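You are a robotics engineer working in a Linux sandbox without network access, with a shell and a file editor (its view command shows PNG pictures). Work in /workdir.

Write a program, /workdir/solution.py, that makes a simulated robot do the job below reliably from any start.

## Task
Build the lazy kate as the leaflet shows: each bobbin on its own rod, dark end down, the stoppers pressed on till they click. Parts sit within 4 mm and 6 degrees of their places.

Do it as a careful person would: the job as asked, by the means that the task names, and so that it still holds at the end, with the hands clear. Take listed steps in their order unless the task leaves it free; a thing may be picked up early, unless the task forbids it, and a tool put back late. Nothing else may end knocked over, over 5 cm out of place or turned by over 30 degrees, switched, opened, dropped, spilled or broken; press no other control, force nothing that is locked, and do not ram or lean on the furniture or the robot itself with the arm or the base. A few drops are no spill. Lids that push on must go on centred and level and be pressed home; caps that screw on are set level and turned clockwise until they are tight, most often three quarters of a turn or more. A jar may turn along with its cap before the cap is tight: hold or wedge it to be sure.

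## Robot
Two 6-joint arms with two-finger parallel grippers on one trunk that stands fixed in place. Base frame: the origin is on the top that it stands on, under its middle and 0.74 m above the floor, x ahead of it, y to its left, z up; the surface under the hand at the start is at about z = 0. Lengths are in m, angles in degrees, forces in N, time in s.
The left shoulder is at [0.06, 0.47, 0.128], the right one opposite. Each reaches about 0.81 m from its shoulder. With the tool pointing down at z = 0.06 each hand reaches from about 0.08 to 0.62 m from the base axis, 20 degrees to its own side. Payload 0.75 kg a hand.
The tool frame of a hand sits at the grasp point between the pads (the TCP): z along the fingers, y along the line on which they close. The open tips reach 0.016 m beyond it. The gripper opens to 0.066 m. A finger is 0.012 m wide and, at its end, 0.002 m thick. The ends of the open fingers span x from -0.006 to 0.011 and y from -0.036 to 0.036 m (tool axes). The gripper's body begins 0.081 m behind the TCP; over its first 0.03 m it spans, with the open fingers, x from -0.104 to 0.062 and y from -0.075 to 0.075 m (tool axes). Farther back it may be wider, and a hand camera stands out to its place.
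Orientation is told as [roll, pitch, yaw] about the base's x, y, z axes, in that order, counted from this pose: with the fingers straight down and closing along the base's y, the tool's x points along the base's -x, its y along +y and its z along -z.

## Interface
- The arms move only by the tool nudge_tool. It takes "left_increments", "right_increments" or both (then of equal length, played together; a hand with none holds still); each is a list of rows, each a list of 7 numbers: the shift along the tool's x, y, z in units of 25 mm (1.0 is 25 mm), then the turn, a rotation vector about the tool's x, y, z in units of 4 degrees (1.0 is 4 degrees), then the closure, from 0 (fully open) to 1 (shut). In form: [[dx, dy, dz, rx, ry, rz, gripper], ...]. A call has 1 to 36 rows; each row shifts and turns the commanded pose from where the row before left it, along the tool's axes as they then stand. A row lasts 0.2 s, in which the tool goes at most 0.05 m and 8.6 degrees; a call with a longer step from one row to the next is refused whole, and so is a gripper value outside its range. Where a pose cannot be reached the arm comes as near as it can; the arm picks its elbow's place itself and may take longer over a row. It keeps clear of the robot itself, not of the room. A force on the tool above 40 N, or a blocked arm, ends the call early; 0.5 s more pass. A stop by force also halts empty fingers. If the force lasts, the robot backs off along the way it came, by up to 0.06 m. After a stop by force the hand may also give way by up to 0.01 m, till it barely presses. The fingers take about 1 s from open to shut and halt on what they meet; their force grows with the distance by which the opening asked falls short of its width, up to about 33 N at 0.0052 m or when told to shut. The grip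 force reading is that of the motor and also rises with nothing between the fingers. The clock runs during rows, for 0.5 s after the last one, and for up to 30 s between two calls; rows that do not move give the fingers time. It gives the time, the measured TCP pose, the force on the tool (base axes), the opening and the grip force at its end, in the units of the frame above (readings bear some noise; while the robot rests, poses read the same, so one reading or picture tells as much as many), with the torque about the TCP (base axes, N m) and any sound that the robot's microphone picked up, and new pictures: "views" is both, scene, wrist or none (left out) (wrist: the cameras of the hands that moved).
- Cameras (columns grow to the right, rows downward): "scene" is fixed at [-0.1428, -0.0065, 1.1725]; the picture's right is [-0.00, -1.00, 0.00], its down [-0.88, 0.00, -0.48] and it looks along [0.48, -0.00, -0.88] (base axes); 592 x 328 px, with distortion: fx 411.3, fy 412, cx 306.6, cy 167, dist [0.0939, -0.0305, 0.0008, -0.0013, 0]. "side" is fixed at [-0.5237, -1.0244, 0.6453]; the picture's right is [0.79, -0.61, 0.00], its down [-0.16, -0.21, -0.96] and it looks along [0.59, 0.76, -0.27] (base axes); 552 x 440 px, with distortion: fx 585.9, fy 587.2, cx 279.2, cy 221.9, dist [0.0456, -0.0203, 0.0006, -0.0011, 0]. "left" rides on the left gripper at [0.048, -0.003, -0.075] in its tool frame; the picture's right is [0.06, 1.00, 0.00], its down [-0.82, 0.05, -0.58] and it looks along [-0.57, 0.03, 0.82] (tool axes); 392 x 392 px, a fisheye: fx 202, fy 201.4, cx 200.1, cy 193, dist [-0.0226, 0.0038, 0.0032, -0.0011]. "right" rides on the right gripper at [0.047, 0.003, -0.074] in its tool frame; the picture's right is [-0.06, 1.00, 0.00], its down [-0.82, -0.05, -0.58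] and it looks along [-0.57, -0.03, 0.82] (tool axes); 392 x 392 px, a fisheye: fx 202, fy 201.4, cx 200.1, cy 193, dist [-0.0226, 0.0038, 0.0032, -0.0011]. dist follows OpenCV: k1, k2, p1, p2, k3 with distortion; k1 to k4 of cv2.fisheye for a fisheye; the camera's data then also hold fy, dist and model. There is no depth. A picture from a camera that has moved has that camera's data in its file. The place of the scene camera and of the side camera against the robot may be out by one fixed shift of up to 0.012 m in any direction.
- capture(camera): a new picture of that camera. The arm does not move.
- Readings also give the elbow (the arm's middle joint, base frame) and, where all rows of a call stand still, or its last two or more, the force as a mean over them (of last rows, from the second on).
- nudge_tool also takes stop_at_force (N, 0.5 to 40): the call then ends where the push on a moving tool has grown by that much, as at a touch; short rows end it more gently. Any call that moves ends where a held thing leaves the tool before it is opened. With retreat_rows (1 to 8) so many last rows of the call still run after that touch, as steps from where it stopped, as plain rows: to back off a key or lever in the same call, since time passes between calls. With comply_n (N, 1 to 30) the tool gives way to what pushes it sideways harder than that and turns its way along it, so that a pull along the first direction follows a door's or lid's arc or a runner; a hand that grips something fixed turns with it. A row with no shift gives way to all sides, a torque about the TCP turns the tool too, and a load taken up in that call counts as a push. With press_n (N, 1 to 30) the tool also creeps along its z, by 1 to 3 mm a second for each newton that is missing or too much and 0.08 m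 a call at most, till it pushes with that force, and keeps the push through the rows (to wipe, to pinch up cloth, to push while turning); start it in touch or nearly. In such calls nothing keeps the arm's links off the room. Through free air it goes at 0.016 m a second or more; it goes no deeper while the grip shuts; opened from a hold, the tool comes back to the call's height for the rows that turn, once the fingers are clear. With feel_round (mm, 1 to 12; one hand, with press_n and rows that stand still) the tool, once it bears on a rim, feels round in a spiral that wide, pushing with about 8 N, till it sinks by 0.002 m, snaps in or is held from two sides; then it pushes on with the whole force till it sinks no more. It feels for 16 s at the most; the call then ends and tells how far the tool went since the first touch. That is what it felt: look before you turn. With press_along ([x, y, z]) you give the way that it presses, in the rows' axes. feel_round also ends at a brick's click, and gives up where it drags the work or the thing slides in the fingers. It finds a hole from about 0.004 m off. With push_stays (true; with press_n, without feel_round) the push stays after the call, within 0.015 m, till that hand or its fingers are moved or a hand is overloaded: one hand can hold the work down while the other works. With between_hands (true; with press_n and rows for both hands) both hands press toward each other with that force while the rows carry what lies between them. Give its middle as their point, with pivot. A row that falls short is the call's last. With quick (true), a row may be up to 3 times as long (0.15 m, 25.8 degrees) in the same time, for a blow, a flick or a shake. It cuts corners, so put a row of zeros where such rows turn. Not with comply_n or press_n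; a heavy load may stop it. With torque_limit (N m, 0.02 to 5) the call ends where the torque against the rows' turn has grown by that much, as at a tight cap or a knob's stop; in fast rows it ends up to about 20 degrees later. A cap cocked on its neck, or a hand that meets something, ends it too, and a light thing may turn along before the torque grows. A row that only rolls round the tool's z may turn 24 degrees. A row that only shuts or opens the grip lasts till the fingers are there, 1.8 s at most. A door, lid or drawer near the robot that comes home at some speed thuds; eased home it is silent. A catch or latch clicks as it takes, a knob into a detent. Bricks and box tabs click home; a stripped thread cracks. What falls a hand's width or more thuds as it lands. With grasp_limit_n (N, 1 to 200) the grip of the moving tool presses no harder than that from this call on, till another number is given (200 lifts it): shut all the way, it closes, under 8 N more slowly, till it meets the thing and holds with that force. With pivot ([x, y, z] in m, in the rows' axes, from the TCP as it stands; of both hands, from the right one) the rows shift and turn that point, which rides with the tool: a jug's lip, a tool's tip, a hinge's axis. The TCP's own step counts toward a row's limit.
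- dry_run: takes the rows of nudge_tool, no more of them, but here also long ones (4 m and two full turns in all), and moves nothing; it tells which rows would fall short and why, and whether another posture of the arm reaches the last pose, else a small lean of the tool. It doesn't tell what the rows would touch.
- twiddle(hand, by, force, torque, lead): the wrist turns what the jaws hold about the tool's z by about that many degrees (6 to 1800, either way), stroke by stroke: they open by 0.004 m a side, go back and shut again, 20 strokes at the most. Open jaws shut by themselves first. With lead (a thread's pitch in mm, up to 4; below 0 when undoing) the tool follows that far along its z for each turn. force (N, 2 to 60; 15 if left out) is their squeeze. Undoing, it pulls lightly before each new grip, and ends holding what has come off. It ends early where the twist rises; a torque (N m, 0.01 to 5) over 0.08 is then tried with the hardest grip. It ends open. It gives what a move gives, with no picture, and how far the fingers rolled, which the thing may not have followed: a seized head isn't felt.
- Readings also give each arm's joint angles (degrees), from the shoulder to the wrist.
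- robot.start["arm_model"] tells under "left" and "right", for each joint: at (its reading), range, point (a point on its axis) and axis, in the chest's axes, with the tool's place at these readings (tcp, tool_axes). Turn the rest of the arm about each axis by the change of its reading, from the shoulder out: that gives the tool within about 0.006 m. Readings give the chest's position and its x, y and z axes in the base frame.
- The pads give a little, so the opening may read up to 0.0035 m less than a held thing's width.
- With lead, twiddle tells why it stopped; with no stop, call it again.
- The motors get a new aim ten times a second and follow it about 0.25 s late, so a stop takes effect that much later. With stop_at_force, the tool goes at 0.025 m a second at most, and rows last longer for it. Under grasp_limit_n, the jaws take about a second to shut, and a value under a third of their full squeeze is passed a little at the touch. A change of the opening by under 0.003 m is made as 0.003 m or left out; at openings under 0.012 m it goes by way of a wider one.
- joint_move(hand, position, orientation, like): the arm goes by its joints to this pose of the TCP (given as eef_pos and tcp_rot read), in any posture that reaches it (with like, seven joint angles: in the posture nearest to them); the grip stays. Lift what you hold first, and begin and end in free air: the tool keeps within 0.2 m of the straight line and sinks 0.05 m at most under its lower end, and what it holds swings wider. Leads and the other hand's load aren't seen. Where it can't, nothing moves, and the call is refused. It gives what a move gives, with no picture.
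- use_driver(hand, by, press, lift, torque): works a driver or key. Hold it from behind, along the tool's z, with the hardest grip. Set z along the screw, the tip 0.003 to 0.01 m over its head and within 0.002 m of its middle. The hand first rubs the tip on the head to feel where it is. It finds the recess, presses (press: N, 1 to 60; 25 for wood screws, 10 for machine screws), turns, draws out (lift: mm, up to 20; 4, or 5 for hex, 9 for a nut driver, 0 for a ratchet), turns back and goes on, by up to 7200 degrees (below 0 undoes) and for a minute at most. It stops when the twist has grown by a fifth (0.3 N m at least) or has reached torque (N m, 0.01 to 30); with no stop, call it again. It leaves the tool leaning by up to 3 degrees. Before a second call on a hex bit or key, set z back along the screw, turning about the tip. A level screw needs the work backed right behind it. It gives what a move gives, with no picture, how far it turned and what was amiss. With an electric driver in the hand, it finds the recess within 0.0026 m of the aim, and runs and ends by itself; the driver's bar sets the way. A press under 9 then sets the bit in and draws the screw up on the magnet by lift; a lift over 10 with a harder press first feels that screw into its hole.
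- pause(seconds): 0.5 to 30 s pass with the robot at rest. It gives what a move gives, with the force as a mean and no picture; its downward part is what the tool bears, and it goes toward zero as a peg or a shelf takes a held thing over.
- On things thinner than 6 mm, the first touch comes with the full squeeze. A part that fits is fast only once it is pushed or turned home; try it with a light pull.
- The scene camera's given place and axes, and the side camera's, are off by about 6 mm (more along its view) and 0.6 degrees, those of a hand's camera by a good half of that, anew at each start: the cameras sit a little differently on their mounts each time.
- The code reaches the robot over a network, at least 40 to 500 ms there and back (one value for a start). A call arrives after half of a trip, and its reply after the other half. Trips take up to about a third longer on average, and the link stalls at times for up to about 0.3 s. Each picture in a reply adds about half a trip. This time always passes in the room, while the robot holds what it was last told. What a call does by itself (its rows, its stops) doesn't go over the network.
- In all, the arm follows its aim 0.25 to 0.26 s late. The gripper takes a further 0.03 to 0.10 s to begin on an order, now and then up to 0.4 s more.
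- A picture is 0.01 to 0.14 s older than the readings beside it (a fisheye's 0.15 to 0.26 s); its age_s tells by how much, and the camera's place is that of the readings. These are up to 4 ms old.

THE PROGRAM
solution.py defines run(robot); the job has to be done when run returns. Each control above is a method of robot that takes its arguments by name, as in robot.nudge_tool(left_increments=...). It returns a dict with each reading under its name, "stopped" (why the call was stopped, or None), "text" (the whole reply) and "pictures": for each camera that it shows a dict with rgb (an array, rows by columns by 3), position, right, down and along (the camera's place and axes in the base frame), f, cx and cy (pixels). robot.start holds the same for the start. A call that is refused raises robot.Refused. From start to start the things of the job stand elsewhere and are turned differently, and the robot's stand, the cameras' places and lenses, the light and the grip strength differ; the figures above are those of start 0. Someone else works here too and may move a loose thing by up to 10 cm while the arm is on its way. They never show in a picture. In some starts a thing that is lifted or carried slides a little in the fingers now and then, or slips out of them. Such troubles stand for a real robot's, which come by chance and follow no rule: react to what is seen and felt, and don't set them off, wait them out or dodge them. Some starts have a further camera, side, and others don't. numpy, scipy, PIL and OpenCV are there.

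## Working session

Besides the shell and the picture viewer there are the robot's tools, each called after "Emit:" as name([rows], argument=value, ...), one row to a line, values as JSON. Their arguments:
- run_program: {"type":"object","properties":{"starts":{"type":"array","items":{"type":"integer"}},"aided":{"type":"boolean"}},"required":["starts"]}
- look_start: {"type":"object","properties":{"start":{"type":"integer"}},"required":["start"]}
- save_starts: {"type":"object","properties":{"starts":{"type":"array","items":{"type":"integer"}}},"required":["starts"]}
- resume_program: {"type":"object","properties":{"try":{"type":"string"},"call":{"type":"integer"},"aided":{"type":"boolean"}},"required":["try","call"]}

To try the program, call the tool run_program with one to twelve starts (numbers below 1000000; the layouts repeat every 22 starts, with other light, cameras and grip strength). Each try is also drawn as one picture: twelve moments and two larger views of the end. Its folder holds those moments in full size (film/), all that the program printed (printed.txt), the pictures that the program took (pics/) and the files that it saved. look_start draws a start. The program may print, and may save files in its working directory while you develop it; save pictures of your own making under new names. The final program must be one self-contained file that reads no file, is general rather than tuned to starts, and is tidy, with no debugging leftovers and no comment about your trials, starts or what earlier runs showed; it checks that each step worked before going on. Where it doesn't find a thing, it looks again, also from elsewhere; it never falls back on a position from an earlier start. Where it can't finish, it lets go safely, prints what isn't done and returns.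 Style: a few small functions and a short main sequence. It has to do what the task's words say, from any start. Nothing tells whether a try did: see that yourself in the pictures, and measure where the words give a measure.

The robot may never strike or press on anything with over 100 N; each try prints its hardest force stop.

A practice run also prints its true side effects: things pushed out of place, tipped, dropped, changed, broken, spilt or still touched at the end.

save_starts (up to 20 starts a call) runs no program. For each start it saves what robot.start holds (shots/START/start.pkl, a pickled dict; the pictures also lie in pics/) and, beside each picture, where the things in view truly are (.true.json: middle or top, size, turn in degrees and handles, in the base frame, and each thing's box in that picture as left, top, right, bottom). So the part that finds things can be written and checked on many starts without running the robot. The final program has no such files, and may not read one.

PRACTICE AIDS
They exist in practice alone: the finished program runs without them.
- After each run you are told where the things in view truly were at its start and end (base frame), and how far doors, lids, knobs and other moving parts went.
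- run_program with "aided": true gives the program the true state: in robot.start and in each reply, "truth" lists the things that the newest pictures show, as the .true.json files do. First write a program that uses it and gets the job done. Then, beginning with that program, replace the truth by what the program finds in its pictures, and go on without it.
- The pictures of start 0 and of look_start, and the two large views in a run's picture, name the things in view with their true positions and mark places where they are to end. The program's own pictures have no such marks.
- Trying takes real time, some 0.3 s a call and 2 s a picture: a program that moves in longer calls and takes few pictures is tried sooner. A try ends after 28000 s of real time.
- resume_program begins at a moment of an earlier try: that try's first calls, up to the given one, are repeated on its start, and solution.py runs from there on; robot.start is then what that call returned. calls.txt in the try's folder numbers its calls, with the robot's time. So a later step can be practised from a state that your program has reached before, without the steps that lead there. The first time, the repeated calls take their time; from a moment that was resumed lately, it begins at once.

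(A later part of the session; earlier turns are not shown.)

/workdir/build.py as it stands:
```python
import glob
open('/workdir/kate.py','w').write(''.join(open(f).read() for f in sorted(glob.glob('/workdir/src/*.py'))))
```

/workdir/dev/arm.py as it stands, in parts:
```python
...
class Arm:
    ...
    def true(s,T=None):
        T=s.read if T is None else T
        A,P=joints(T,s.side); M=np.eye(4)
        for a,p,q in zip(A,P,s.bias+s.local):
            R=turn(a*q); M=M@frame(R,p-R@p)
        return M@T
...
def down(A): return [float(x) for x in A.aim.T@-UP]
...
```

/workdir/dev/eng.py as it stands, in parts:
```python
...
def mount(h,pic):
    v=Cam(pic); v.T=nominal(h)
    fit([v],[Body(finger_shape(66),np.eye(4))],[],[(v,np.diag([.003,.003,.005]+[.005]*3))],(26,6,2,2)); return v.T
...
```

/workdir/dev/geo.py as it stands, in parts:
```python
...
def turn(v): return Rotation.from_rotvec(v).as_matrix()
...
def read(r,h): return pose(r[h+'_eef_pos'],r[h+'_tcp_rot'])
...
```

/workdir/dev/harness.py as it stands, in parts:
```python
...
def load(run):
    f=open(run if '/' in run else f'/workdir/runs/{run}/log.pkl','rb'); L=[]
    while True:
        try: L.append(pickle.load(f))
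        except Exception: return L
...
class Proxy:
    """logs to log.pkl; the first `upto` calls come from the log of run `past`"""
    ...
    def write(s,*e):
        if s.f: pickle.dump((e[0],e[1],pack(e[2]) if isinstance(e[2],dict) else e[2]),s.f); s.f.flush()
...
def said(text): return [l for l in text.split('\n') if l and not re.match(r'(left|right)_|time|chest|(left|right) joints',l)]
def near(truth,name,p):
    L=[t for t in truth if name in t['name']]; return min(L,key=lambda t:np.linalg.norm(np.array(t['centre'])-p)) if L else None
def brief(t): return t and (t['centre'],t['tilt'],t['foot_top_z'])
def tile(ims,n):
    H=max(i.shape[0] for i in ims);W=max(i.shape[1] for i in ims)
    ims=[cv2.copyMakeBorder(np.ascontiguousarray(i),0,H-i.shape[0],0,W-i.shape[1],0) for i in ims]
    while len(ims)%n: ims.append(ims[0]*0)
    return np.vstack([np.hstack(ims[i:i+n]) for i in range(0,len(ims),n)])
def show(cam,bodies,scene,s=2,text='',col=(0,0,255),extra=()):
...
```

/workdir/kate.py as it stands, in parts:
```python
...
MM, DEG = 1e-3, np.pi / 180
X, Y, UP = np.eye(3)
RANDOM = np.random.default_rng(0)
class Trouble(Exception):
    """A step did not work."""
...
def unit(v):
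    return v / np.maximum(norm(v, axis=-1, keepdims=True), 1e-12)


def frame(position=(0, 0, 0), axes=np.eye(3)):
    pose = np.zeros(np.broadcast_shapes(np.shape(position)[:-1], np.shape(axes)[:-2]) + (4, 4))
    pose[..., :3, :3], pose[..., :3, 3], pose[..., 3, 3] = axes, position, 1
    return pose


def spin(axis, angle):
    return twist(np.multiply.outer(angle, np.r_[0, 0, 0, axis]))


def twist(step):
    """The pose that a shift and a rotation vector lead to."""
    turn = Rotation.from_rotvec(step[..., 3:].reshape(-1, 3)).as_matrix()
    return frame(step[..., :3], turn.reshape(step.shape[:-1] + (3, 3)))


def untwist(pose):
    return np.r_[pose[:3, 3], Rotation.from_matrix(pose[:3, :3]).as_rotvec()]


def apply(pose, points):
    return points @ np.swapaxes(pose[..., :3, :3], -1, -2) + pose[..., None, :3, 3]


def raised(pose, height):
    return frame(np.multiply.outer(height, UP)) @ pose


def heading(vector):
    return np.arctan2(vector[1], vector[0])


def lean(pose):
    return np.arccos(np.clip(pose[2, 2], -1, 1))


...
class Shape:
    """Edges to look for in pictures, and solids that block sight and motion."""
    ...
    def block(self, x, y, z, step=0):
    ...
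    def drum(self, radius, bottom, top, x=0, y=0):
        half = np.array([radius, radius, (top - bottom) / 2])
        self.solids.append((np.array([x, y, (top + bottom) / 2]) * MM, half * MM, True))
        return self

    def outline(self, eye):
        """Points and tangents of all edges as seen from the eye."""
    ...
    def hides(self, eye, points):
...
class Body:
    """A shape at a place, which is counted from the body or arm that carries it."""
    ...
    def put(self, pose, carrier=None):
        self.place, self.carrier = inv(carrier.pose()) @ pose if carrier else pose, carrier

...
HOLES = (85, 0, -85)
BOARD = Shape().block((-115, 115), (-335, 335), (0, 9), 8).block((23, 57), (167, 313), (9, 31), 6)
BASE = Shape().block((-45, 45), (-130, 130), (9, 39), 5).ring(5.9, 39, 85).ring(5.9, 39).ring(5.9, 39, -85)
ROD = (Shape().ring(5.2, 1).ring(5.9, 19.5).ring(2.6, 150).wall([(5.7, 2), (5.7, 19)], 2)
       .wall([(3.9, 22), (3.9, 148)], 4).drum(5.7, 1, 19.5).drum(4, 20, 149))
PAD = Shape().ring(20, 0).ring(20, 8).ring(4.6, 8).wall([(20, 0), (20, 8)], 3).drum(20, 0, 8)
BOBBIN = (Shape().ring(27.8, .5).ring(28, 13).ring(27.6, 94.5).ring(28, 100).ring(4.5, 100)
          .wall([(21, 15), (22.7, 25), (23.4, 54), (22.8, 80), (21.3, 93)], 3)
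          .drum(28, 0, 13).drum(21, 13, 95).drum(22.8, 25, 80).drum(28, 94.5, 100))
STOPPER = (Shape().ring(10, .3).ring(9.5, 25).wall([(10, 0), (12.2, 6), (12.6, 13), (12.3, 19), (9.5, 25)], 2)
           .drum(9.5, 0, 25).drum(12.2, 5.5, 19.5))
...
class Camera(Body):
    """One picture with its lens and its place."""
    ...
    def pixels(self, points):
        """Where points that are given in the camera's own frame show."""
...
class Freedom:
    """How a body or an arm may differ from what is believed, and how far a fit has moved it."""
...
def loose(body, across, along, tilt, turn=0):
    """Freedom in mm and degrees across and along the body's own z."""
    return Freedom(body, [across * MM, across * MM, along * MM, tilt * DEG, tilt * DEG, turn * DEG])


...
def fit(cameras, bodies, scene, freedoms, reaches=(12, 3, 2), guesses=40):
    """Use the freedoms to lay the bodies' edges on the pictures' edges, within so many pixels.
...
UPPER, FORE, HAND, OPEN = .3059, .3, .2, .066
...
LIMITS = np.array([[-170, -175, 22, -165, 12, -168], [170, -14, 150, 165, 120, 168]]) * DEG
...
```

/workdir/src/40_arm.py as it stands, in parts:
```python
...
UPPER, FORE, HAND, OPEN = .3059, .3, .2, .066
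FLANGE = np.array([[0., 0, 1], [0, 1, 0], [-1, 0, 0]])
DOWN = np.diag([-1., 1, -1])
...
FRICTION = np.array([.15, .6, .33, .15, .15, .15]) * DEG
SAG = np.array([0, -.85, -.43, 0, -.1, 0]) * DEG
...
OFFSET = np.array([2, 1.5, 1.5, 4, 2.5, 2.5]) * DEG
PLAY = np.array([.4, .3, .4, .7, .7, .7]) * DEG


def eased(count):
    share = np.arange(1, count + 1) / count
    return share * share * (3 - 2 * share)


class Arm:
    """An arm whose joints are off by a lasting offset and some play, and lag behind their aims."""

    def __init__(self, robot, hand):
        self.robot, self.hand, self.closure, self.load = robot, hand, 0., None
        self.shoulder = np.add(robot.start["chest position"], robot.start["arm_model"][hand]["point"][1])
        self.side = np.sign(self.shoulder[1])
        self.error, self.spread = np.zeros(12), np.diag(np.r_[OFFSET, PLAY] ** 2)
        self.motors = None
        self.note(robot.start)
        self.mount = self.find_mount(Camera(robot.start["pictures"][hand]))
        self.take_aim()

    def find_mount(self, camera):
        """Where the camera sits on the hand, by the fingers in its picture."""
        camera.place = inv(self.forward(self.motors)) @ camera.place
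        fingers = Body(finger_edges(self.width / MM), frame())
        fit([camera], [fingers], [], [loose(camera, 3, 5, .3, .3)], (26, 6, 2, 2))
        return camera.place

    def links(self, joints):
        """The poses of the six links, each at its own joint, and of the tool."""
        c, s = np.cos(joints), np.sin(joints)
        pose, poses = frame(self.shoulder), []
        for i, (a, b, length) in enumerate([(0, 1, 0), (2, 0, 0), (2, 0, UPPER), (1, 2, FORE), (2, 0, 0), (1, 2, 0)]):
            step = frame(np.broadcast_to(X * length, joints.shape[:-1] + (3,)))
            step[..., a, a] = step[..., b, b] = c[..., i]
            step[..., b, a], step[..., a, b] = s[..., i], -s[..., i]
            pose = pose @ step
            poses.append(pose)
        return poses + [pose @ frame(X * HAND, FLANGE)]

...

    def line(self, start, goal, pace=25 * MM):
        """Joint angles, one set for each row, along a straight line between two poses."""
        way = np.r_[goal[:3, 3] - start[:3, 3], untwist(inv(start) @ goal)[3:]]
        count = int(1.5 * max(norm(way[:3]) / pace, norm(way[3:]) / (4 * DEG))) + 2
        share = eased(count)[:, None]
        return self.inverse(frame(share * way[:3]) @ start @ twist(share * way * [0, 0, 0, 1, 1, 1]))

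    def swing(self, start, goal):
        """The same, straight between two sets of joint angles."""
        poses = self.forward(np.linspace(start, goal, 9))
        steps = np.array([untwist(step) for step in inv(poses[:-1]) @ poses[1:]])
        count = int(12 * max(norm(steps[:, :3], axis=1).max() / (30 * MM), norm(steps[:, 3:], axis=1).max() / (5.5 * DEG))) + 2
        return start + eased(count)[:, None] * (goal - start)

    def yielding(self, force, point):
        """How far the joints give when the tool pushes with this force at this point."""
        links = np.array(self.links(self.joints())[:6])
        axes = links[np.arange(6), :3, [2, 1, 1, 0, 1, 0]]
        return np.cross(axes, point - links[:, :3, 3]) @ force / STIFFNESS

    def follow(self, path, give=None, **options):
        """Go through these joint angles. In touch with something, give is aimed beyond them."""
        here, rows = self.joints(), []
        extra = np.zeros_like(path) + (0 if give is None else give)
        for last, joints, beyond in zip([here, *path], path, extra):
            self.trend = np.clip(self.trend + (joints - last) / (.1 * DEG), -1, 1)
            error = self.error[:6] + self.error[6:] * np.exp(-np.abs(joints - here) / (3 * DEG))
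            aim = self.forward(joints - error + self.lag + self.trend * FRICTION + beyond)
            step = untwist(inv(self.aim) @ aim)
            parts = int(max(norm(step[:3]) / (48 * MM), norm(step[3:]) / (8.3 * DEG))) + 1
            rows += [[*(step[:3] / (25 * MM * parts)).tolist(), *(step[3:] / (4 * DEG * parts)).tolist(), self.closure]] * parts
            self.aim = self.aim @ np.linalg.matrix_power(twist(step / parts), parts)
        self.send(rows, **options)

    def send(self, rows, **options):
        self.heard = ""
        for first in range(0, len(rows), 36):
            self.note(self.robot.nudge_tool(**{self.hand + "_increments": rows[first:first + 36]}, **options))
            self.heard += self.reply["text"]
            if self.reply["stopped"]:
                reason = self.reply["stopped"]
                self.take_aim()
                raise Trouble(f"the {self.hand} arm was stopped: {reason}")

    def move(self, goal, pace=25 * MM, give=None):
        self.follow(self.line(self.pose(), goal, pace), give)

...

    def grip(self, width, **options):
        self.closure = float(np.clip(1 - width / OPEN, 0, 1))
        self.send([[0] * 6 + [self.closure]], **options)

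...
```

```bash
cd /workdir; python3 - <<'E'
import re
s=open('src/40_arm.py').read()
s=s.replace('''PLAY = np.array([.4, .3, .4, .7, .7, .7]) * DEG
''','''PLAY = np.array([.4, .3, .4, .7, .7, .7]) * DEG
STAND = np.array([12, 12]) * MM
# Balls that fill a finger and the hand: x, y, z, radius and the room that each needs.
FINGER_BALLS = np.array([(.7, 1, 13, 0, 1), (7.4, 1, 13, 0, 1), (3, 5, 2, 5, 3), (-5, 8, -12, 6, 4), (8, 9, -12, 7, 4),
                         (-9, 12, -30, 9, 6), (9, 13, -30, 10, 6), (-13, 14, -52, 13, 8), (8, 14, -52, 13, 8)]) * MM
HAND_BALLS = np.array([*[(0, y, -90, 28, 10) for y in (-50, -25, 0, 25, 50)], (48, 0, -87, 18, 8),
                       *[(x, y, -77, 13, 10) for x in (-15, 15) for y in (-63, 63)],
                       (-55, 0, -111, 28, 10), (-84, 0, -111, 28, 10), (-84, 0, -135, 28, 10),
                       (0, 0, -130, 42, 12), (0, 0, -165, 42, 12)]) * MM
''')
a=s.index('class Arm:'); b=s.index('    def find_mount')
s=s[:a]+'''class Arm:
    """An arm whose joints lag behind their aims, and whose true place differs from its readings.

    The error is learnt from pictures: a lasting offset and some play for each joint, and a shift of the shoulder.
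    """

    def __init__(self, robot, hand):
        self.robot, self.hand, self.closure, self.load = robot, hand, 0., None
        self.shoulder = np.add(robot.start["chest position"], robot.start["arm_model"][hand]["point"][1])
        self.side = np.sign(self.shoulder[1])
        self.error, self.spread = np.zeros(14), np.diag(np.r_[OFFSET, PLAY, STAND] ** 2)
        self.motors, self.known = None, (None, None)
        self.note(robot.start)
        self.mount = self.find_mount(Camera(robot.start["pictures"][hand]))
        self.take_aim()

'''+s[b:]
a=s.index('    def links'); b=s.index('    def line(')
s=s[:a]+'''    def stand(self):
        return frame([*self.error[12:], 0])

    def links(self, joints):
        """The poses of the six links, each at its own joint, and of the tool."""
        c, s = np.cos(joints), np.sin(joints)
        pose, poses = self.stand() @ frame(self.shoulder), []
        for i, (a, b, length) in enumerate([(0, 1, 0), (2, 0, 0), (2, 0, UPPER), (1, 2, FORE), (2, 0, 0), (1, 2, 0)]):
            step = frame(np.broadcast_to(X * length, joints.shape[:-1] + (3,)))
            step[..., a, a] = step[..., b, b] = c[..., i]
            step[..., b, a], step[..., a, b] = s[..., i], -s[..., i]
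            pose = pose @ step
            poses.append(pose)
        return poses + [pose @ frame(X * HAND, FLANGE)]

    def forward(self, joints):
        return self.links(joints)[-1]

    def inverse(self, pose):
        wrist = pose[..., :3, 3] - HAND * pose[..., :3, 2] - self.shoulder - self.stand()[:3, 3]
        far, waist = norm(wrist, axis=-1), np.arctan2(wrist[..., 1], wrist[..., 0])
        elbow = np.arccos(np.clip((far ** 2 - UPPER ** 2 - FORE ** 2) / (2 * UPPER * FORE), -1, 1))
        pitch = -np.arcsin(wrist[..., 2] / far) - np.arctan2(FORE * np.sin(elbow), UPPER + FORE * np.cos(elbow))
        rest = (spin(Y, -pitch - elbow) @ spin(UP, -waist) @ pose)[..., :3, :3] @ FLANGE.T
        return np.stack([waist, pitch, elbow, np.arctan2(rest[..., 1, 0], -rest[..., 2, 0]),
                         np.arccos(np.clip(rest[..., 0, 0], -1, 1)), np.arctan2(rest[..., 0, 1], rest[..., 0, 2])], -1)

    def joints(self):
        return self.motors + self.error[:6] + self.error[6:12]

    def pose(self):
        key = self.error.tobytes() + self.motors.tobytes()
        if self.known[0] != key:
            self.known = key, self.forward(self.joints())
        return self.known[1]

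    def shift(self, step):
        self.error = self.error + step

    def balls(self, joints, width, carried=False):
        """Centres, radii and needed room of balls that fill the arm, its hand and what it carries."""
        finger = FINGER_BALLS + (0, width / 2, 0, 0, 0)
        balls = [finger, finger * (1, -1, 1, 1, 1), HAND_BALLS]
        if carried and self.load:
            points = apply(self.load.place, self.load.shape.outline(X)[0][::4])
            balls.append(np.c_[points, np.tile((0, 4 * MM), (len(points), 1))])
        balls, links = np.vstack(balls), self.links(joints)
        forearm = np.linspace(0, FORE, 7)[:, None] * X
        centres = np.concatenate([apply(links[-1], balls[:, :3]), apply(links[2], forearm)], -2)
        return centres, np.r_[balls[:, 3], [45 * MM] * 7], np.r_[balls[:, 4], [15 * MM] * 7]

    def body(self, joints):
        shape = Shape()
        for (x, y, z), radius, _ in zip(*(column / MM for column in self.balls(joints, self.width))):
            shape.drum(radius, z - radius, z + radius, x, y)
        return Body(shape, frame())

    def note(self, reply):
        """Take in the readings. What was learnt about the play fades as the joints turn."""
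        axes = Rotation.from_euler("xyz", reply[self.hand + "_tcp_rot"], degrees=True).as_matrix()
        motors = self.inverse(self.stand() @ frame(reply[self.hand + "_eef_pos"], axes @ DOWN))
        if self.motors is not None:
            kept = np.exp(-np.abs(motors - self.motors) / (3 * DEG))
            fade = np.r_[np.ones(6), kept, 1, 1]
            self.error = self.error * fade
            self.spread = self.spread * np.outer(fade, fade) + np.diag(
                np.r_[(1 - kept) * (.08 * DEG) ** 2, (1 - kept ** 2) * PLAY ** 2 + (.03 * DEG) ** 2, (STAND / 60) ** 2])
        self.reply, self.motors, self.width = reply, motors, reply[self.hand + "_grip_width"]
        self.force = np.array(reply[self.hand + "_wrist_force"])

    def take_aim(self):
        """Make the commanded pose known: command the pose that holds the arm where it is."""
        self.lag, self.trend = SAG, np.zeros(6)
        self.aim = inv(self.stand()) @ self.forward(self.motors + SAG)
        angles = Rotation.from_matrix(self.aim[:3, :3] @ DOWN).as_euler("xyz", degrees=True)
        try:
            self.note(self.robot.joint_move(hand=self.hand, position=self.aim[:3, 3].tolist(),
                                            orientation=angles.tolist(), like=self.reply[self.hand + "_joint angles"]))
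        except self.robot.Refused:
            pass

'''+s[b:]
a=s.index('    def follow'); b=s.index('    def send(')
s=s[:a]+'''    def follow(self, path, give=0, **options):
        """Go through these joint angles. In touch with something, give is aimed beyond them."""
        here, rows = self.joints(), []
        for last, joints, beyond in zip([here, *path], path, give + 0 * path):
            self.trend = np.clip(self.trend + (joints - last) / (.1 * DEG), -1, 1)
            self.meant = joints - self.error[:6] - self.error[6:12] * np.exp(-np.abs(joints - here) / (3 * DEG))
            aim = inv(self.stand()) @ self.forward(self.meant + self.lag + self.trend * FRICTION + beyond)
            step = untwist(inv(self.aim) @ aim)
            parts = int(max(norm(step[:3]) / (48 * MM), norm(step[3:]) / (8.3 * DEG))) + 1
            rows += [[*(step[:3] / (25 * MM * parts)).tolist(), *(step[3:] / (4 * DEG * parts)).tolist(), self.closure]] * parts
            self.aim = self.aim @ np.linalg.matrix_power(twist(step / parts), parts)
        self.send(rows, **options)

    def learn_lag(self):
        """After a move through free air: aim so much farther as the joints fell short."""
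        self.lag = SAG + np.clip(self.lag - SAG + .9 * (self.meant - self.motors), -DEG, DEG)

'''+s[b:]
a=s.index('    def move('); b=s.index('    def grip(')
s=s[:a]+'''    def move(self, goal, pace=15 * MM, give=0):
        self.follow(self.line(self.pose(), goal, pace), give)

    def run_in(self, goal, back):
        """Come at the goal from a way back, with each joint turning the same way as ever, which is repeatable."""
        away = frame(back) @ goal
        way = self.inverse(away) - self.inverse(goal)
        turning = self.inverse(away) + np.where(way < 0, -1, 1) * np.maximum(np.abs(way) / 2, DEG)
        start = frame(back / 2) @ self.pose()
        self.follow(np.vstack([self.line(self.pose(), start), self.swing(self.inverse(start), turning),
                               np.linspace(turning, self.inverse(away), 5), self.line(away, goal, 4 * MM)]))
        self.learn_lag()

'''+s[b:]
open('src/40_arm.py','w').write(s)
E
python3 build.py; python3 - <<'E'
import sys; sys.path.insert(0,'/workdir/dev')
from harness import *
from kate import *
class Rb:
    Refused=Exception
    def joint_move(s,**k): raise Exception()
ims=[]
for S in (0,16):
    r=Rb(); r.start=pickle.load(open(f'/workdir/shots/{S}/start.pkl','rb'))
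    A=[Arm(r,h) for h in ('left','right')]
    c=Camera(r.start['pictures']['side']); s=2
    im=show(c,[],[],s)
    for a in A:
        C,R,N=a.balls(a.joints(),a.width); P=apply(inv(c.pose()),C); U=c.pixels(P)
        for u,p,rad in zip(U,P,R): cv2.circle(im,tuple(int(x) for x in u*s),max(1,int(rad/p[2]*c.focal[0]*s)),(0,255,0),1)
    ims.append(im[100:700])
cv2.imwrite('/workdir/v/a.png',tile(ims,1))
E
```

```text
(no output)
```

View /workdir/v/a.png

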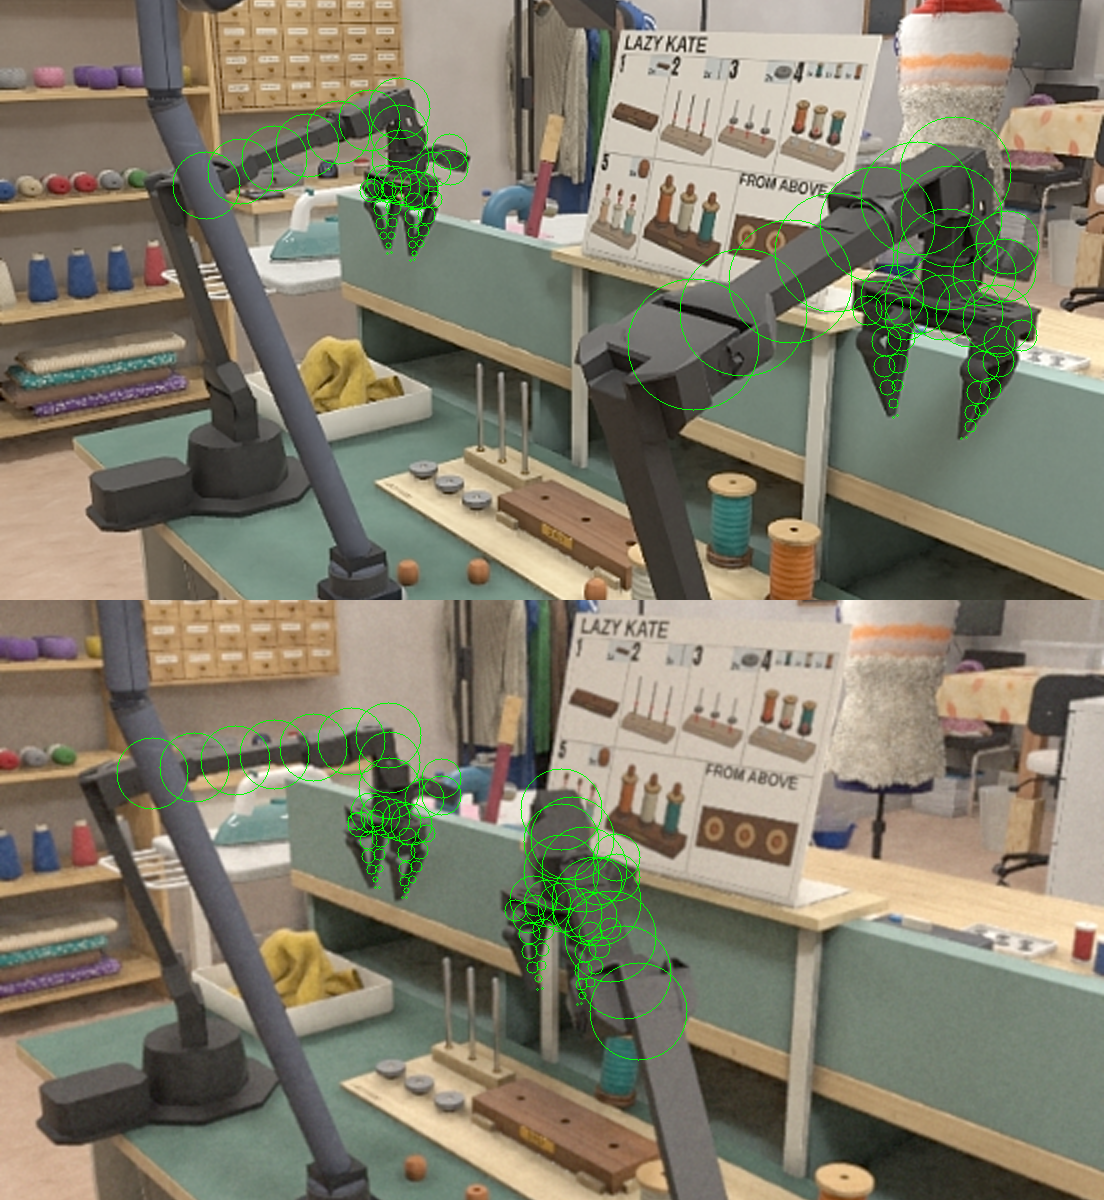

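```bash
cd /workdir; cat > src/50_parts.py <<'E'


# ---------------------------------------------------------------- parts

def tool(position, azimuth, tilt):
    """The tool's pose when it points down, tilted toward the azimuth."""
    return frame(position) @ spin(UP, azimuth * DEG) @ spin(Y, -tilt * DEG) @ frame(axes=DOWN)


def backed(pose, distance):
    return pose @ frame(np.multiply.outer(distance, -UP))


class Kind:
    """What parts of one kind share: the shape, and how they are gripped."""

    def __init__(self, shape, height, width, opening, squeeze, holds, tilts):
        self.shape, self.squeeze = shape, squeeze
        self.height, self.width, self.opening = height * MM, width * MM, opening * MM
        self.grips, self.costs = [], []
        for (rank, (z, depth)), tilt in itertools.product(enumerate(holds), tilts):
            z = z if abs(tilt) <= 90 else height - z
            self.grips.append(tool(z * MM * UP, 0, tilt) @ frame(np.array([-3.3, 0, -depth]) * MM))
            self.costs.append(.4 * rank + min(abs(tilt - tilts[0]) / 60, 1))
        self.grips, self.costs = np.array(self.grips), np.array(self.costs)


RODS = Kind(ROD, 150, 8, 30, 200, [(55, 4), (75, 12)], [45, 55, 90, -45, -55])
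PADS = Kind(PAD, 8, 40, 58, 6, [(4.5, 9), (5.5, 13)], [50, 55, 45, 35, 20])
BOBBINS = Kind(BOBBIN, 100, 46.5, 66, 200, [(55, 3)], [45, 55, 35, 90, -45, -55, 125, 135, -125, -135])
STOPPERS = Kind(STOPPER, 26, 25, 46, 200, [(14, 8), (15, 11)], [40, 30, 50, 20, 90, -40, -50, 130, 140, -130, -140])


class Part(Body):
    def __init__(self, name, kind, place=None, carrier=None):
        super().__init__(kind.shape, place, carrier)
        self.name, self.kind, self.seat = name, kind, None

    def middle(self):
        return (self.pose() @ frame(UP * self.kind.height / 2))[:3, 3]

    def freedom(self, scale=1):
        """How it may have moved: between the fingers, in its hole, or where it stands."""
        if isinstance(self.carrier, Arm):
            x, y, z = self.place[:3, :3]
            shifts, turns = [2 * x, .4 * y / scale, 2 * z], [2 * y, .7 * unit(np.cross(y, UP)) / scale]
            pivot = inv(self.place)[:3, 3]
        elif self.kind is RODS and self.carrier:
            shifts, turns, pivot = np.diag([.5, .5, .5]), [1.5 * X, 1.5 * Y], 10 * MM * UP
        else:
            shifts, turns, pivot = np.diag([2, 2, .7]), [1.2 * X, 1.2 * Y], UP * self.kind.height / 2
        shifts, turns = np.array(shifts) * MM, np.array(turns) * DEG
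        return Freedom(self, scale * np.block([[shifts, 0 * shifts], [np.cross(pivot, turns), turns]]).T)


class Seat:
    """Where a part goes: in at a mouth on its host, and so far down."""

    def __init__(self, host, y, z, depth):
        self.host, self.mouth, self.depth = host, frame(np.array([0, y, z]) * MM), depth * MM

    def pose(self, height):
        return self.host.pose() @ raised(self.mouth, height)

    def offset(self, part):
        """How far the part's lower end is off the mouth's axis, and how high above the mouth."""
        x, y, z = (inv(self.pose(0)) @ part.pose())[:3, 3]
        return np.hypot(x, y), z
E
cat > src/60_room.py <<'E'


# ---------------------------------------------------------------- the workplace

FURNITURE = (Shape().block((133, 265), (-257, 257), (304, 625)).block((180, 230), (-900, 900), (0, 305))
             .block((160, 180), (208, 230), (0, 305)).block((160, 180), (-230, -208), (0, 305))
             .block((-130, 120), (-795, -465), (0, 55)).block((-130, 120), (495, 830), (0, 65))
             .block((-900, 900), (-1200, 1200), (-100, 0)))
MAST = Shape().drum(55, 0, 55).drum(25, 0, 600)
TURNS = spin(UP, np.arange(0, 360, 10) * DEG)


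class Workplace:
    """What is known about the room, and how the arms move in it without touching anything."""

    def __init__(self, robot):
        self.robot = robot
        self.arms = [Arm(robot, "left"), Arm(robot, "right")]
        self.board = Body(BOARD, frame())
        self.base = Body(BASE, frame(), self.board)
        self.fixtures = [self.board, self.base, Body(FURNITURE, frame(), self.board), Body(MAST, frame())]
        self.rods = [Part("rod", RODS, frame(np.array([40, y, 13]) * MM), self.board) for y in (185, 240, 295)]
        self.pads = [Part("felt pad", PADS, frame(np.array([-50, y, 17]) * MM), self.board) for y in (170, 238, 306)]
        self.bobbins = [Part(colour + " bobbin", BOBBINS) for colour in ("orange", "grey", "teal")]
        self.stoppers = [Part("stopper", STOPPERS) for _ in HOLES]

    def parts(self):
        return [part for part in self.rods + self.pads + self.bobbins + self.stoppers if part.place is not None]

    def scene(self, *without):
        return [body for body in self.fixtures + self.parts() if body not in without]

    def other(self, arm):
        return self.arms[arm is self.arms[0]]

    def room(self, arm, joints, width, bodies, spare=0, carried=False):
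        """The least clearance of the arm, from these bodies and from its joints' stops; 1 is just enough."""
        room = np.minimum(joints - LIMITS[0], LIMITS[1] - joints).min(-1) / (4 * DEG)
        reached = room > 0
        centres, radii, needs = arm.balls(joints[reached], width, carried)
        gaps = np.min([body.shape.distance(apply(inv(body.pose()), centres)) for body in bodies], 0)
        gaps -= radii + (spare + 0 * room)[reached][:, None]
        room[reached] = np.minimum(room[reached], (gaps / needs).min(-1))
        return room

    def travel(self, arm, goal):
        """Go to a pose by the shortest of many routes that keeps clear of everything."""
        start, end = arm.joints(), arm.inverse(goal)
        bodies = self.scene(arm.load) + [self.other(arm).body(self.other(arm).joints())]
        width = max(arm.width, OPEN * (1 - arm.closure))
        ends = np.array([arm.pose(), goal])
        needed = min(1, self.room(arm, np.array([start, end]), width, bodies, 0, True).min() - .1)
        shifts = RANDOM.uniform((-.12, -.1, 0), (.04, .1, .24), (300, 2, 3)) * np.linspace(0, 1, 300)[:, None, None] ** .5
        vias = arm.inverse(frame(shifts) @ ends)
        routes = [[start, end]] + [[start, *via, end] for via in vias]
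        routes.sort(key=lambda route: norm(np.diff(route, axis=0) * (3, 3, 2, 1, 1, 1), axis=1).sum())
        for spare, route in itertools.product((25 * MM, 8 * MM), routes):
            path = np.vstack([np.linspace(a, b, 4 + int(norm(b - a) / (1.5 * DEG))) for a, b in zip(route, route[1:])])
            away = norm(arm.forward(path)[:, None, :3, 3] - ends[:, :3, 3], axis=2).min(1)
            if self.room(arm, path, width, bodies, np.clip(away / 4 - 3 * MM, 0, spare), True).min() >= needed:
                arm.lag = SAG
                return arm.follow(np.vstack([arm.swing(a, b) for a, b in zip(route, route[1:])]))
        raise Trouble(f"the {arm.hand} arm finds no free way")

    def park(self, arm):
        goal = tool((.25, .38 * arm.side, .27), -55 * arm.side, 20)
        if norm(arm.pose()[:3, 3] - goal[:3, 3]) > .04:
            arm.closure = arm.closure if arm.load else 0.
            self.travel(arm, goal)

    def watch(self, arm, worker, tools, points):
        """Bring the free hand to where it sees these points across the view of the working hand."""
        target, sight = points.mean(0), (tools[0] @ worker.mount)[:3, 3]
        poses = np.array([tool(target, azimuth, tilt) @ frame(-distance * arm.mount[:3, 2]) for azimuth, tilt, distance
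                          in itertools.product(range(-150, 151, 10), (15, 25, 35, 45), (.07, .1, .14, .19, .25))])
        hands = [worker.body(joints) for joints in worker.inverse(tools)]
        poses = poses[self.room(arm, arm.inverse(poses), OPEN, self.scene(worker.load) + hands, 12 * MM) >= 1]
        eyes = (poses @ arm.mount)[:, :3, 3]
        across = np.abs(np.cross(unit(eyes - target), unit((sight - target) * (1, 1, 0)))[:, 2])
        merit = across / norm(eyes - target, axis=1)
        blocking = [body for body in self.scene(worker.load) if body.shape.distance(apply(inv(body.pose()), points)).min() > 2 * MM]
        for i in np.argsort(-merit)[:40]:
            hidden = [body.shape.hides(apply(inv(body.pose()), eyes[i:i + 1])[0], apply(inv(body.pose()), points))
                      for body in blocking + hands[:1]]
            merit[i] *= 1.05 - np.any(hidden, 0).mean()
        if len(poses):
            arm.closure = 0.
            self.travel(arm, poses[merit.argmax()])

    def look(self, arms, *parts, scale=1):
        """Take pictures with these hands; learn where the hands are and where these parts are."""
        cameras, scene = [arm.camera() for arm in arms], self.scene()
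        marks = [body for body in self.scene(*parts) if not isinstance(body.carrier, Arm)]
        of_arms = [Freedom(arm, np.linalg.cholesky(arm.spread)) for arm in arms]
        of_parts = [part.freedom(scale) for part in parts if part is not self.base]
        for camera, freedom in zip(cameras, of_arms):
            lost = norm(freedom.spread) > 4 * DEG
            fit([camera], marks, scene, [freedom], (30, 6) if lost else (12, 3), 120 if lost else 40)
        for freedom in of_parts:
            fit(cameras, [freedom.thing], scene, [freedom], (int(6 + 4 * scale), 3))
        freedoms = of_arms + of_parts + [loose(self.base, .4, 0, 0, .15)]
        self.last = fit(cameras, marks + list(parts), scene, freedoms, (3, 2), 0)
        for arm, freedom in zip(arms, of_arms):
            arm.spread = freedom.spread @ freedom.doubt @ freedom.spread.T
        return cameras
E
cat > src/80_skills.py <<'E'


# ---------------------------------------------------------------- handling parts

def grip_rooms(place, arm, part, poses):
    """The hand's room for each grip and each turn about the part, with the part at all these poses."""
    tools = poses[:, None, None] @ TURNS @ part.kind.grips[:, None]
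    tools = np.concatenate([tools, [backed(tools[0], distance) for distance in (25 * MM, 55 * MM)]])
    rooms, bodies = np.full(tools.shape[1:3], 2.5), place.scene(part)
    for stage in tools:
        left = rooms > 0
        rooms[left] = np.minimum(rooms[left], place.room(arm, arm.inverse(stage[left]), part.kind.opening, bodies))
    return rooms


def lifting(pose):
    return raised(pose, np.array([0, 25, 50]) * MM)


def sliding(seat):
    return seat.pose(np.linspace(-seat.depth + 5 * MM, 30 * MM, 5))


def pick(place, arm, part, grip):
    place.park(place.other(arm))
    arm.closure = 1 - part.kind.opening / OPEN
    place.travel(arm, backed(part.pose() @ grip, 55 * MM))
    place.look([arm], part, scale=2)
    for distance in (25 * MM, 0):
        arm.move(backed(part.pose() @ grip, distance), 8 * MM)
        arm.learn_lag()
        place.look([arm], part)
    for _ in range(3):
        miss = (inv(part.pose() @ grip) @ arm.pose())[:3, 3]
        print("  pick miss", miss / MM)
        if norm(miss) < 2.5 * MM:
            break
        arm.run_in(part.pose() @ grip, -15 * MM * arm.pose()[:3, 2])
        place.look([arm], part)
    arm.grip(0, grasp_limit_n=part.kind.squeeze)
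    print("  width", arm.width)
    part.place, part.carrier, arm.load = inv(grip), arm, part
    arm.move(raised(arm.pose(), 50 * MM), 8 * MM)
    place.look([arm], part, scale=2)


def aligned(arm, target):
    """The tool's pose that brings what it holds to the target with the least turn."""
    pose = arm.load.pose()
    turn = twist(np.r_[0, 0, 0, np.cross(pose[:3, 2], target[:3, 2])])
    return frame(target[:3, 3]) @ turn @ frame(-pose[:3, 3]) @ arm.pose()


def present(place, arm, part, seat):
    """Carry the part above its seat, and bring the other hand to watch."""
    poses = sliding(seat)[::-1]
    tools = poses[:, None] @ TURNS @ inv(part.place)
    rooms = place.room(arm, arm.inverse(tools), part.kind.opening, place.scene(part)).min(0)
    tools = tools[:, rooms.argmax()]
    print("  present", rooms.max(), heading(tools[0][:3, 2]) / DEG)
    place.travel(arm, tools[0])
    place.watch(place.other(arm), arm, tools[::2], seat.pose(np.array([-12, -2, 5, 12]) * MM)[:, :3, 3])
    place.look(place.arms, part, seat.host, scale=2)


def thread(place, arm, part, seat):
    """Line the part up just above the mouth and lower it in."""
    height = 10 * MM
    for attempt in range(14):
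        arm.run_in(aligned(arm, seat.pose(height)), 12 * MM * UP)
        place.look(place.arms, part, seat.host, scale=.6)
        (aside, above), height = seat.offset(part), 4 * MM
        print("  hover", (inv(seat.pose(0)) @ part.pose())[:3, 3] / MM)
        if aside < (.7 + .08 * attempt) * MM:
            arm.move(frame(-(above + 6 * MM) * seat.pose(0)[:3, 2]) @ arm.pose(), 3 * MM)
            place.look(place.arms, part, seat.host, scale=.6)
            print("  land", (inv(seat.pose(0)) @ part.pose())[:3, 3] / MM, arm.force)
            if seat.offset(part)[1] < -3 * MM:
                return
            arm.move(raised(arm.pose(), 8 * MM))
    raise Trouble(f"the {part.name} does not go in")


def lower(place, arm, part, seat, gap):
    """Slide the part down to so far above its seat."""
    for _ in range(8):
        above = seat.offset(part)[1]
        if above < gap - seat.depth + 2 * MM:
            return
        arm.move(aligned(arm, seat.pose(max(above - 35 * MM, gap - seat.depth))), 6 * MM)
        place.look(place.arms, part, seat.host, scale=.6)
        print("  lower", (inv(seat.pose(0)) @ part.pose())[:3, 3] / MM, arm.force, lean(seat.host.pose()) / DEG)
    raise Trouble(f"the {part.name} does not slide down")


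def release(place, arm, carrier=None):
    part, arm.load = arm.load, None
    part.put(part.pose(), carrier)
    arm.grip(part.kind.opening)
    arm.move(backed(arm.pose(), 55 * MM), 10 * MM)
E
python3 build.py
cat > dev/shim.py <<'E'
from harness import *
import kate as K
from kate import *
def from_truth(place,truth):
    yb=min(t['centre'][1] for t in truth if 'pad' in t['name'])-.17
    place.board.place=frame([.325,yb,0])
    for parts,name in ((place.bobbins,'spinning bobbin'),(place.stoppers,'wooden stopper')):
        for p,t in zip(parts,[t for t in truth if t['name']==name]): p.place=frame(np.array(t['centre'])-UP*p.kind.height/2)
class Still:
    Refused=Exception
    def __init__(s,S):
        import json
        s.start=pickle.load(open(f'/workdir/shots/{S}/start.pkl','rb')); s.truth=json.load(open(f'/workdir/shots/{S}/pics/000_scene.true.json'))['things']
    def joint_move(s,**k): raise Exception()
def seats(place):
    return ([Seat(place.base,y,39,22) for y in HOLES],[Seat(r,0,150,128) for r in place.rods],[Seat(r,0,150,120) for r in place.rods],[Seat(r,0,150,15) for r in place.rods])
def best(place,part,seat,arms=None):
    out=[]
    for arm in arms or place.arms:
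        a=grip_rooms(place,arm,part,lifting(part.pose())); b=grip_rooms(place,arm,part,sliding(seat))
        m=np.minimum(a.max(1),b.max(1)); g=(np.where(m>=1,m,m-3)-part.kind.costs).argmax(); out.append((m[g]-part.kind.costs[g]-3*(m[g]<1),arm,g,a[g].argmax(),a[g].max(),b[g].argmax(),b[g].max()))
    return max(out,key=lambda o:o[0])
E
cat > dev/p1.py <<'E'
from shim import *
import time
for S in map(int,sys.argv[1:]):
    r=Still(S); P=Workplace(r); from_truth(P,r.truth); print('start',S)
    A,B,C,D=seats(P)
    for parts,ss in ((P.rods,A[::-1]),(P.pads,B),([P.bobbins[i] for i in (1,2,0)],[C[1],C[0],C[2]]),(P.stoppers,D)):
        for part,seat in zip(parts,ss):
            t=time.time(); o=best(P,part,seat); print(' ',part.name,o[1].hand,'grip',o[2],'az',(o[3]*10+180)%360-180,round(o[4],1),'->',(o[5]*10+180)%360-180,round(o[6],1),round(time.time()-t,2))
            part.put(seat.pose(-seat.depth),P.base)
E
cd dev; python3 p1.py 0 1 15
```

```text
start 0
  rod left grip 0 az 0 2.5 -> 0 2.5 0.13
  rod left grip 0 az 0 2.5 -> 0 2.5 0.12
  rod left grip 0 az 0 2.5 -> 0 2.5 0.12
  felt pad left grip 1 az 0 2.4 -> -10 2.2 0.11
  felt pad left grip 1 az 10 2.5 -> 10 2.2 0.11
  felt pad left grip 1 az 20 2.5 -> -100 2.2 0.11
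  grey bobbin left grip 0 az -90 2.5 -> 0 2.5 0.08
  teal bobbin right grip 2 az 30 1.4 -> 40 2.2 0.07
  orange bobbin right grip 2 az 0 2.5 -> 120 -0.3 0.07
  stopper left grip 0 az -150 2.5 -> -100 2.5 0.21
  stopper left grip 0 az -50 2.5 -> 0 2.5 0.21
  stopper left grip 0 az -50 2.5 -> 0 2.5 0.2
start 1
  rod left grip 0 az 0 2.5 -> -100 2.5 0.11
  rod left grip 0 az 0 2.5 -> 0 2.5 0.1
  rod left grip 0 az 10 2.5 -> 0 2.5 0.11
  felt pad left grip 1 az 0 2.4 -> -30 0.3 0.08
  felt pad left grip 1 az 20 2.5 -> 10 2.2 0.1
  felt pad left grip 1 az -110 2.5 -> 10 2.2 0.1
  grey bobbin left grip 0 az -50 2.5 -> 0 2.5 0.08
  teal bobbin right grip 2 az 30 2.3 -> 80 2.2 0.07
  orange bobbin right grip 2 az 0 2.5 -> 60 -0.3 0.07
  stopper left grip 0 az 0 2.5 -> 0 2.5 0.22
  stopper left grip 0 az -120 2.5 -> 0 2.5 0.21
  stopper right grip 2 az 20 2.5 -> 60 2.5 0.17
start 15
  rod left grip 0 az 0 2.5 -> 0 2.5 0.12
  rod left grip 0 az 0 2.5 -> 0 2.5 0.11
  rod left grip 0 az 10 2.5 -> 0 2.5 0.11
  felt pad left grip 1 az 0 2.4 -> -10 2.2 0.1
  felt pad left grip 1 az 20 2.5 -> -10 2.2 0.1
  felt pad left grip 1 az -110 2.5 -> 10 2.2 0.11
  grey bobbin left grip 0 az -60 2.5 -> 0 2.5 0.08
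  teal bobbin right grip 1 az -10 2.3 -> 10 2.5 0.07
  orange bobbin right grip 2 az 0 2.5 -> 60 -0.3 0.07
  stopper left grip 0 az 0 2.5 -> 0 2.5 0.22
  stopper left grip 0 az -120 2.5 -> 0 2.5 0.22
  stopper right grip 2 az 0 2.5 -> 60 2.5 0.19
```

```bash
cd /workdir; python3 - <<'E'
s=open('src/80_skills.py').read()
s=s.replace('''        rooms[left] = np.minimum(rooms[left], place.room(arm, arm.inverse(stage[left]), part.kind.opening, bodies))
    return rooms
''','''        rooms[left] = np.minimum(rooms[left], place.room(arm, arm.inverse(stage[left]), part.kind.opening, bodies))
    return np.where(rooms >= 1, rooms - strain(arm, tools[0]), -np.inf)


def strain(arm, tools):
    return .2 * norm(arm.inverse(tools)[..., [3, 5]], axis=-1)
''')
s=s.replace("    tools = tools[:, rooms.argmax()]\n","    tools = tools[:, (np.minimum(rooms, 2.5) - strain(arm, tools[0])).argmax()]\n")
open('src/80_skills.py','w').write(s)
E
python3 build.py
cat >> dev/shim.py <<'E'
def spy(robot):
    """print truth next to the estimates, and keep pictures of the looks"""
    old=Workplace.look; os.makedirs('looks',exist_ok=True)
    def look(s,arms,*parts,**k):
        cams=old(s,arms,*parts,**k)
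        txt=f'{robot.n} {s.last[0]} {s.last[1]:.2f}'
        for p in parts:
            if isinstance(p,Part):
                t=near(robot.truth,p.name.split()[-1],p.middle())
                if t: print(f'    [{robot.n}] {p.name} est-true',(p.middle()-t['centre'])*1e3,'lean %.1f true %s'%(lean(p.pose())/DEG,t['tilt']),'fit %d %.2f'%s.last)
        cv2.imwrite(f'looks/{robot.n:04d}.jpg',tile([show(c,s.scene(),s.scene(),1.5,txt) for c in cams],len(cams)))
        return cams
    Workplace.look=look
E
cat > solution.py <<'E'
import sys; sys.path.insert(0,'/workdir/dev')
from shim import *
def run(robot):
    robot=Proxy(robot); spy(robot); P=Workplace(robot); from_truth(P,robot.truth)
    for a in P.arms: P.park(a)
    P.look(P.arms)
    rod=P.rods[0]
    for part,seat,gap in ((rod,Seat(P.base,0,39,22),2),(P.pads[0],Seat(rod,0,150,128),6),(P.bobbins[1],Seat(rod,0,150,120),2),(P.stoppers[0],Seat(rod,0,150,15),None)):
        _,arm,g,az,*_=best(P,part,seat); print(part.name,arm.hand,g,az)
        pick(P,arm,part,TURNS[az]@part.kind.grips[g]); present(P,arm,part,seat); thread(P,arm,part,seat)
        if gap: lower(P,arm,part,seat,gap*MM)
        else:
            for F in (2,5,8,12,16,20,24,28):
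                arm.move(raised(arm.pose(),-.003),.004,give=arm.yielding(-UP*F,part.pose()[:3,3])); h=said(arm.heard); P.look(P.arms,part,rod,scale=.6)
                print('press',F,(inv(seat.pose(0))@part.pose())[:3,3]/MM,arm.force,h,brief(near(robot.truth,'stopper',part.middle())))
                if 'click' in arm.heard or 'click' in str(h): break
            arm.move(arm.pose())
        release(P,arm,P.base); P.look(P.arms,part); print('done',robot.n,brief(near(robot.truth,part.name.split()[-1],part.middle())))
        arm.move(raised(arm.pose(),.02))
    for a in P.arms: P.park(a)
E
```

```text
(no output)
```

Emit:
run_program(starts=[0], aided=true)

```text
start 0: the program ran to its end; ended at 404 s after 198 calls; force stops 0; side effects: none; picture: runs/014_start0/film.png
truly, at the start (base frame, m): steel rod middle [0.365, 0.205, 0.088], turned -90.0 degrees; felt brake pad middle [0.275, 0.19, 0.021], turned -90.0 degrees; spinning bobbin middle [0.391, -0.256, 0.059], turned 178.0 degrees; steel rod middle [0.365, 0.26, 0.088], turned -90.0 degrees; felt brake pad middle [0.275, 0.258, 0.021], turned -90.0 degrees; spinning bobbin middle [0.233, -0.207, 0.059], turned 131.0 degrees; steel rod middle [0.365, 0.315, 0.088], turned -90.0 degrees; felt brake pad middle [0.275, 0.326, 0.021], turned -90.0 degrees; spinning bobbin middle [0.433, -0.123, 0.059], turned -177.0 degrees; wooden stopper middle [0.103, 0.077, 0.013], turned -178.0 degrees; wooden stopper middle [0.238, -0.106, 0.022], turned -93.0 degrees; wooden stopper middle [0.17, 0.029, 0.013], turned 54.0 degrees; napkin basket middle [0.32, -0.61, 0.025], turned -90.0 degrees; yellow t-shirt middle [0.324, 0.684, 0.039], its own corners (two of the hem, then the upper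 outer ends) [[0.265, 0.678, 0.006], [0.306, 0.683, 0.005], [0.361, 0.586, 0.005], [0.278, 0.76, 0.005]], the middle of its top edge [0.417, 0.677, 0.005], 20% lying open; shirt basket middle [0.32, 0.682, 0.025], turned -90.0 degrees; button coverer lever middle [0.723, 0.64, 0.346], turned to -0.0 degrees (shut 0.0, open 75.0)
truly, at the end (base frame, m): steel rod middle [0.325, 0.02, 0.092], turned -142.0 degrees; felt brake pad middle [0.325, 0.02, 0.043], turned -132.0 degrees; spinning bobbin middle [0.391, -0.256, 0.059], turned 178.0 degrees; steel rod middle [0.365, 0.26, 0.088], turned -90.0 degrees; felt brake pad middle [0.275, 0.258, 0.021], turned -90.0 degrees; spinning bobbin middle [0.324, 0.02, 0.097], turned 127.0 degrees; steel rod middle [0.365, 0.315, 0.088], turned -90.0 degrees; felt brake pad middle [0.275, 0.326, 0.021], turned -90.0 degrees; spinning bobbin middle [0.433, -0.123, 0.059], turned -177.0 degrees; wooden stopper middle [0.325, 0.02, 0.168], turned -171.0 degrees; wooden stopper middle [0.238, -0.106, 0.022], turned -93.0 degrees; wooden stopper middle [0.17, 0.029, 0.013], turned 54.0 degrees; napkin basket middle [0.32, -0.61, 0.025], turned -90.0 degrees; yellow t-shirt middle [0.324, 0.684, 0.039], its own corners (two of the hem, then the upper outer ends) [[0.265, 0.678, 0.006], [0.306, 0.683, 0.005], [0.361, 0.586, 0.005], [0.278, 0.76, 0.005]], the middle of its top edge [0.417, 0.677, 0.005], 20% lying open; shirt basket middle [0.32, 0.682, 0.025], turned -90.0 degrees; lazy kate board middle [0.325, 0.02, 0.016], turned -90.0 degrees
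truly, parts that move: button coverer lever turns from 0 (shut) to 75 (open) degrees: -0 at the start, -0 to -0 on the way, -0 at the end
60] stopper est-true [-0.1  0.7 -0. ] lean 1.3 true 1 fit 1724 0.72
    [160] rod est-true [0.2 0.2 0.8] lean 0.2 true 0 fit 1724 0.72
  hover [-0.5 -0.6  7.2]
    [163] stopper est-true [-0.7  0.8  0.3] lean 0.2 true 3 fit 1727 0.72
    [163] rod est-true [0.  0.4 0.8] lean 0.1 true 0 fit 1727 0.72
  hover [ 0.6 -0.4  4.5]
    [166] stopper est-true [-0.4  1.   0.3] lean 0.0 true 2 fit 1689 0.72
    [166] rod est-true [0.2 1.4 0.8] lean 0.3 true 0 fit 1689 0.72
  land [-0.4 -1.  -5.4] [0.3 0.2 1.2]
    [169] stopper est-true [-0.2  1.   0.5] lean 0.7 true 2 fit 1664 0.72
    [169] rod est-true [-0.   0.7  0.8] lean 0.3 true 0 fit 1664 0.72
press 2 [ -1.2  -0.7 -11.3] [1.3 0.3 1.1] [] ([0.324, 0.02, 0.169], 2, [0.156, 0.183])
    [172] stopper est-true [-0.1  0.8  0. ] lean 1.8 true 1 fit 1658 0.71
    [172] rod est-true [0.2 1.5 0.8] lean 0.3 true 0 fit 1658 0.71
press 5 [ -1.   -1.4 -11.7] [ 1.9 -2.6 12.8] [] ([0.324, 0.019, 0.169], 1, [0.156, 0.182])
    [175] stopper est-true [-0.3  0.5  0. ] lean 2.3 true 1 fit 1668 0.71
    [175] rod est-true [0.1 1.4 0.8] lean 0.2 true 1 fit 1668 0.71
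press 8 [ -1.1  -1.6 -12.7] [ 1.7 -3.  14.7] ['heard: snap'] ([0.324, 0.019, 0.168], 1, [0.155, 0.181])
    [178] stopper est-true [-0.3  0.5 -0.1] lean 2.6 true 1 fit 1672 0.71
    [178] rod est-true [0.1 1.4 0.8] lean 0.2 true 1 fit 1672 0.71
press 12 [ -1.1  -1.4 -12.8] [ 2.3 -1.6 18.6] [] ([0.324, 0.019, 0.168], 1, [0.155, 0.181])
    [181] stopper est-true [-0.8  0.3  0.3] lean 3.1 true 1 fit 1660 0.69
    [181] rod est-true [1.3 0.1 0.8] lean 0.5 true 1 fit 1660 0.69
press 16 [ -2.9  -0.9 -12.5] [ 1.5 -0.8 21.5] [] ([0.324, 0.02, 0.168], 1, [0.155, 0.181])
    [184] stopper est-true [ 0.4  1.  -4.4] lean 4.0 true 1 fit 1705 0.66
    [184] rod est-true [1.1 0.2 0.8] lean 0.5 true 1 fit 1705 0.66
press 20 [ -3.1  -0.1 -17.2] [ 1.  -1.6 23.6] [] ([0.323, 0.02, 0.168], 1, [0.155, 0.181])
    [187] stopper est-true [ 1.3  0.9 -7.4] lean 3.9 true 1 fit 1677 0.64
    [187] rod est-true [1.2 0.5 0.8] lean 0.5 true 1 fit 1677 0.64
press 24 [ -3.6   0.3 -20.2] [ 2.1 -3.4 31.1] [] ([0.322, 0.021, 0.168], 1, [0.154, 0.181])
    [190] stopper est-true [ 1.6  0.3 -7.7] lean 3.7 true 1 fit 1653 0.64
    [190] rod est-true [1.3 0.7 0.8] lean 0.5 true 1 fit 1653 0.64
press 28 [ -1.5  -0.2 -20.4] [ 1.  -0.6 36.9] [] ([0.323, 0.02, 0.168], 1, [0.155, 0.181])
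    [195] stopper est-true [ 0.3  1.2 -6.2] lean 3.6 true 0 fit 1982 0.68
done 195 ([0.325, 0.02, 0.168], 0, [0.155, 0.181])
```

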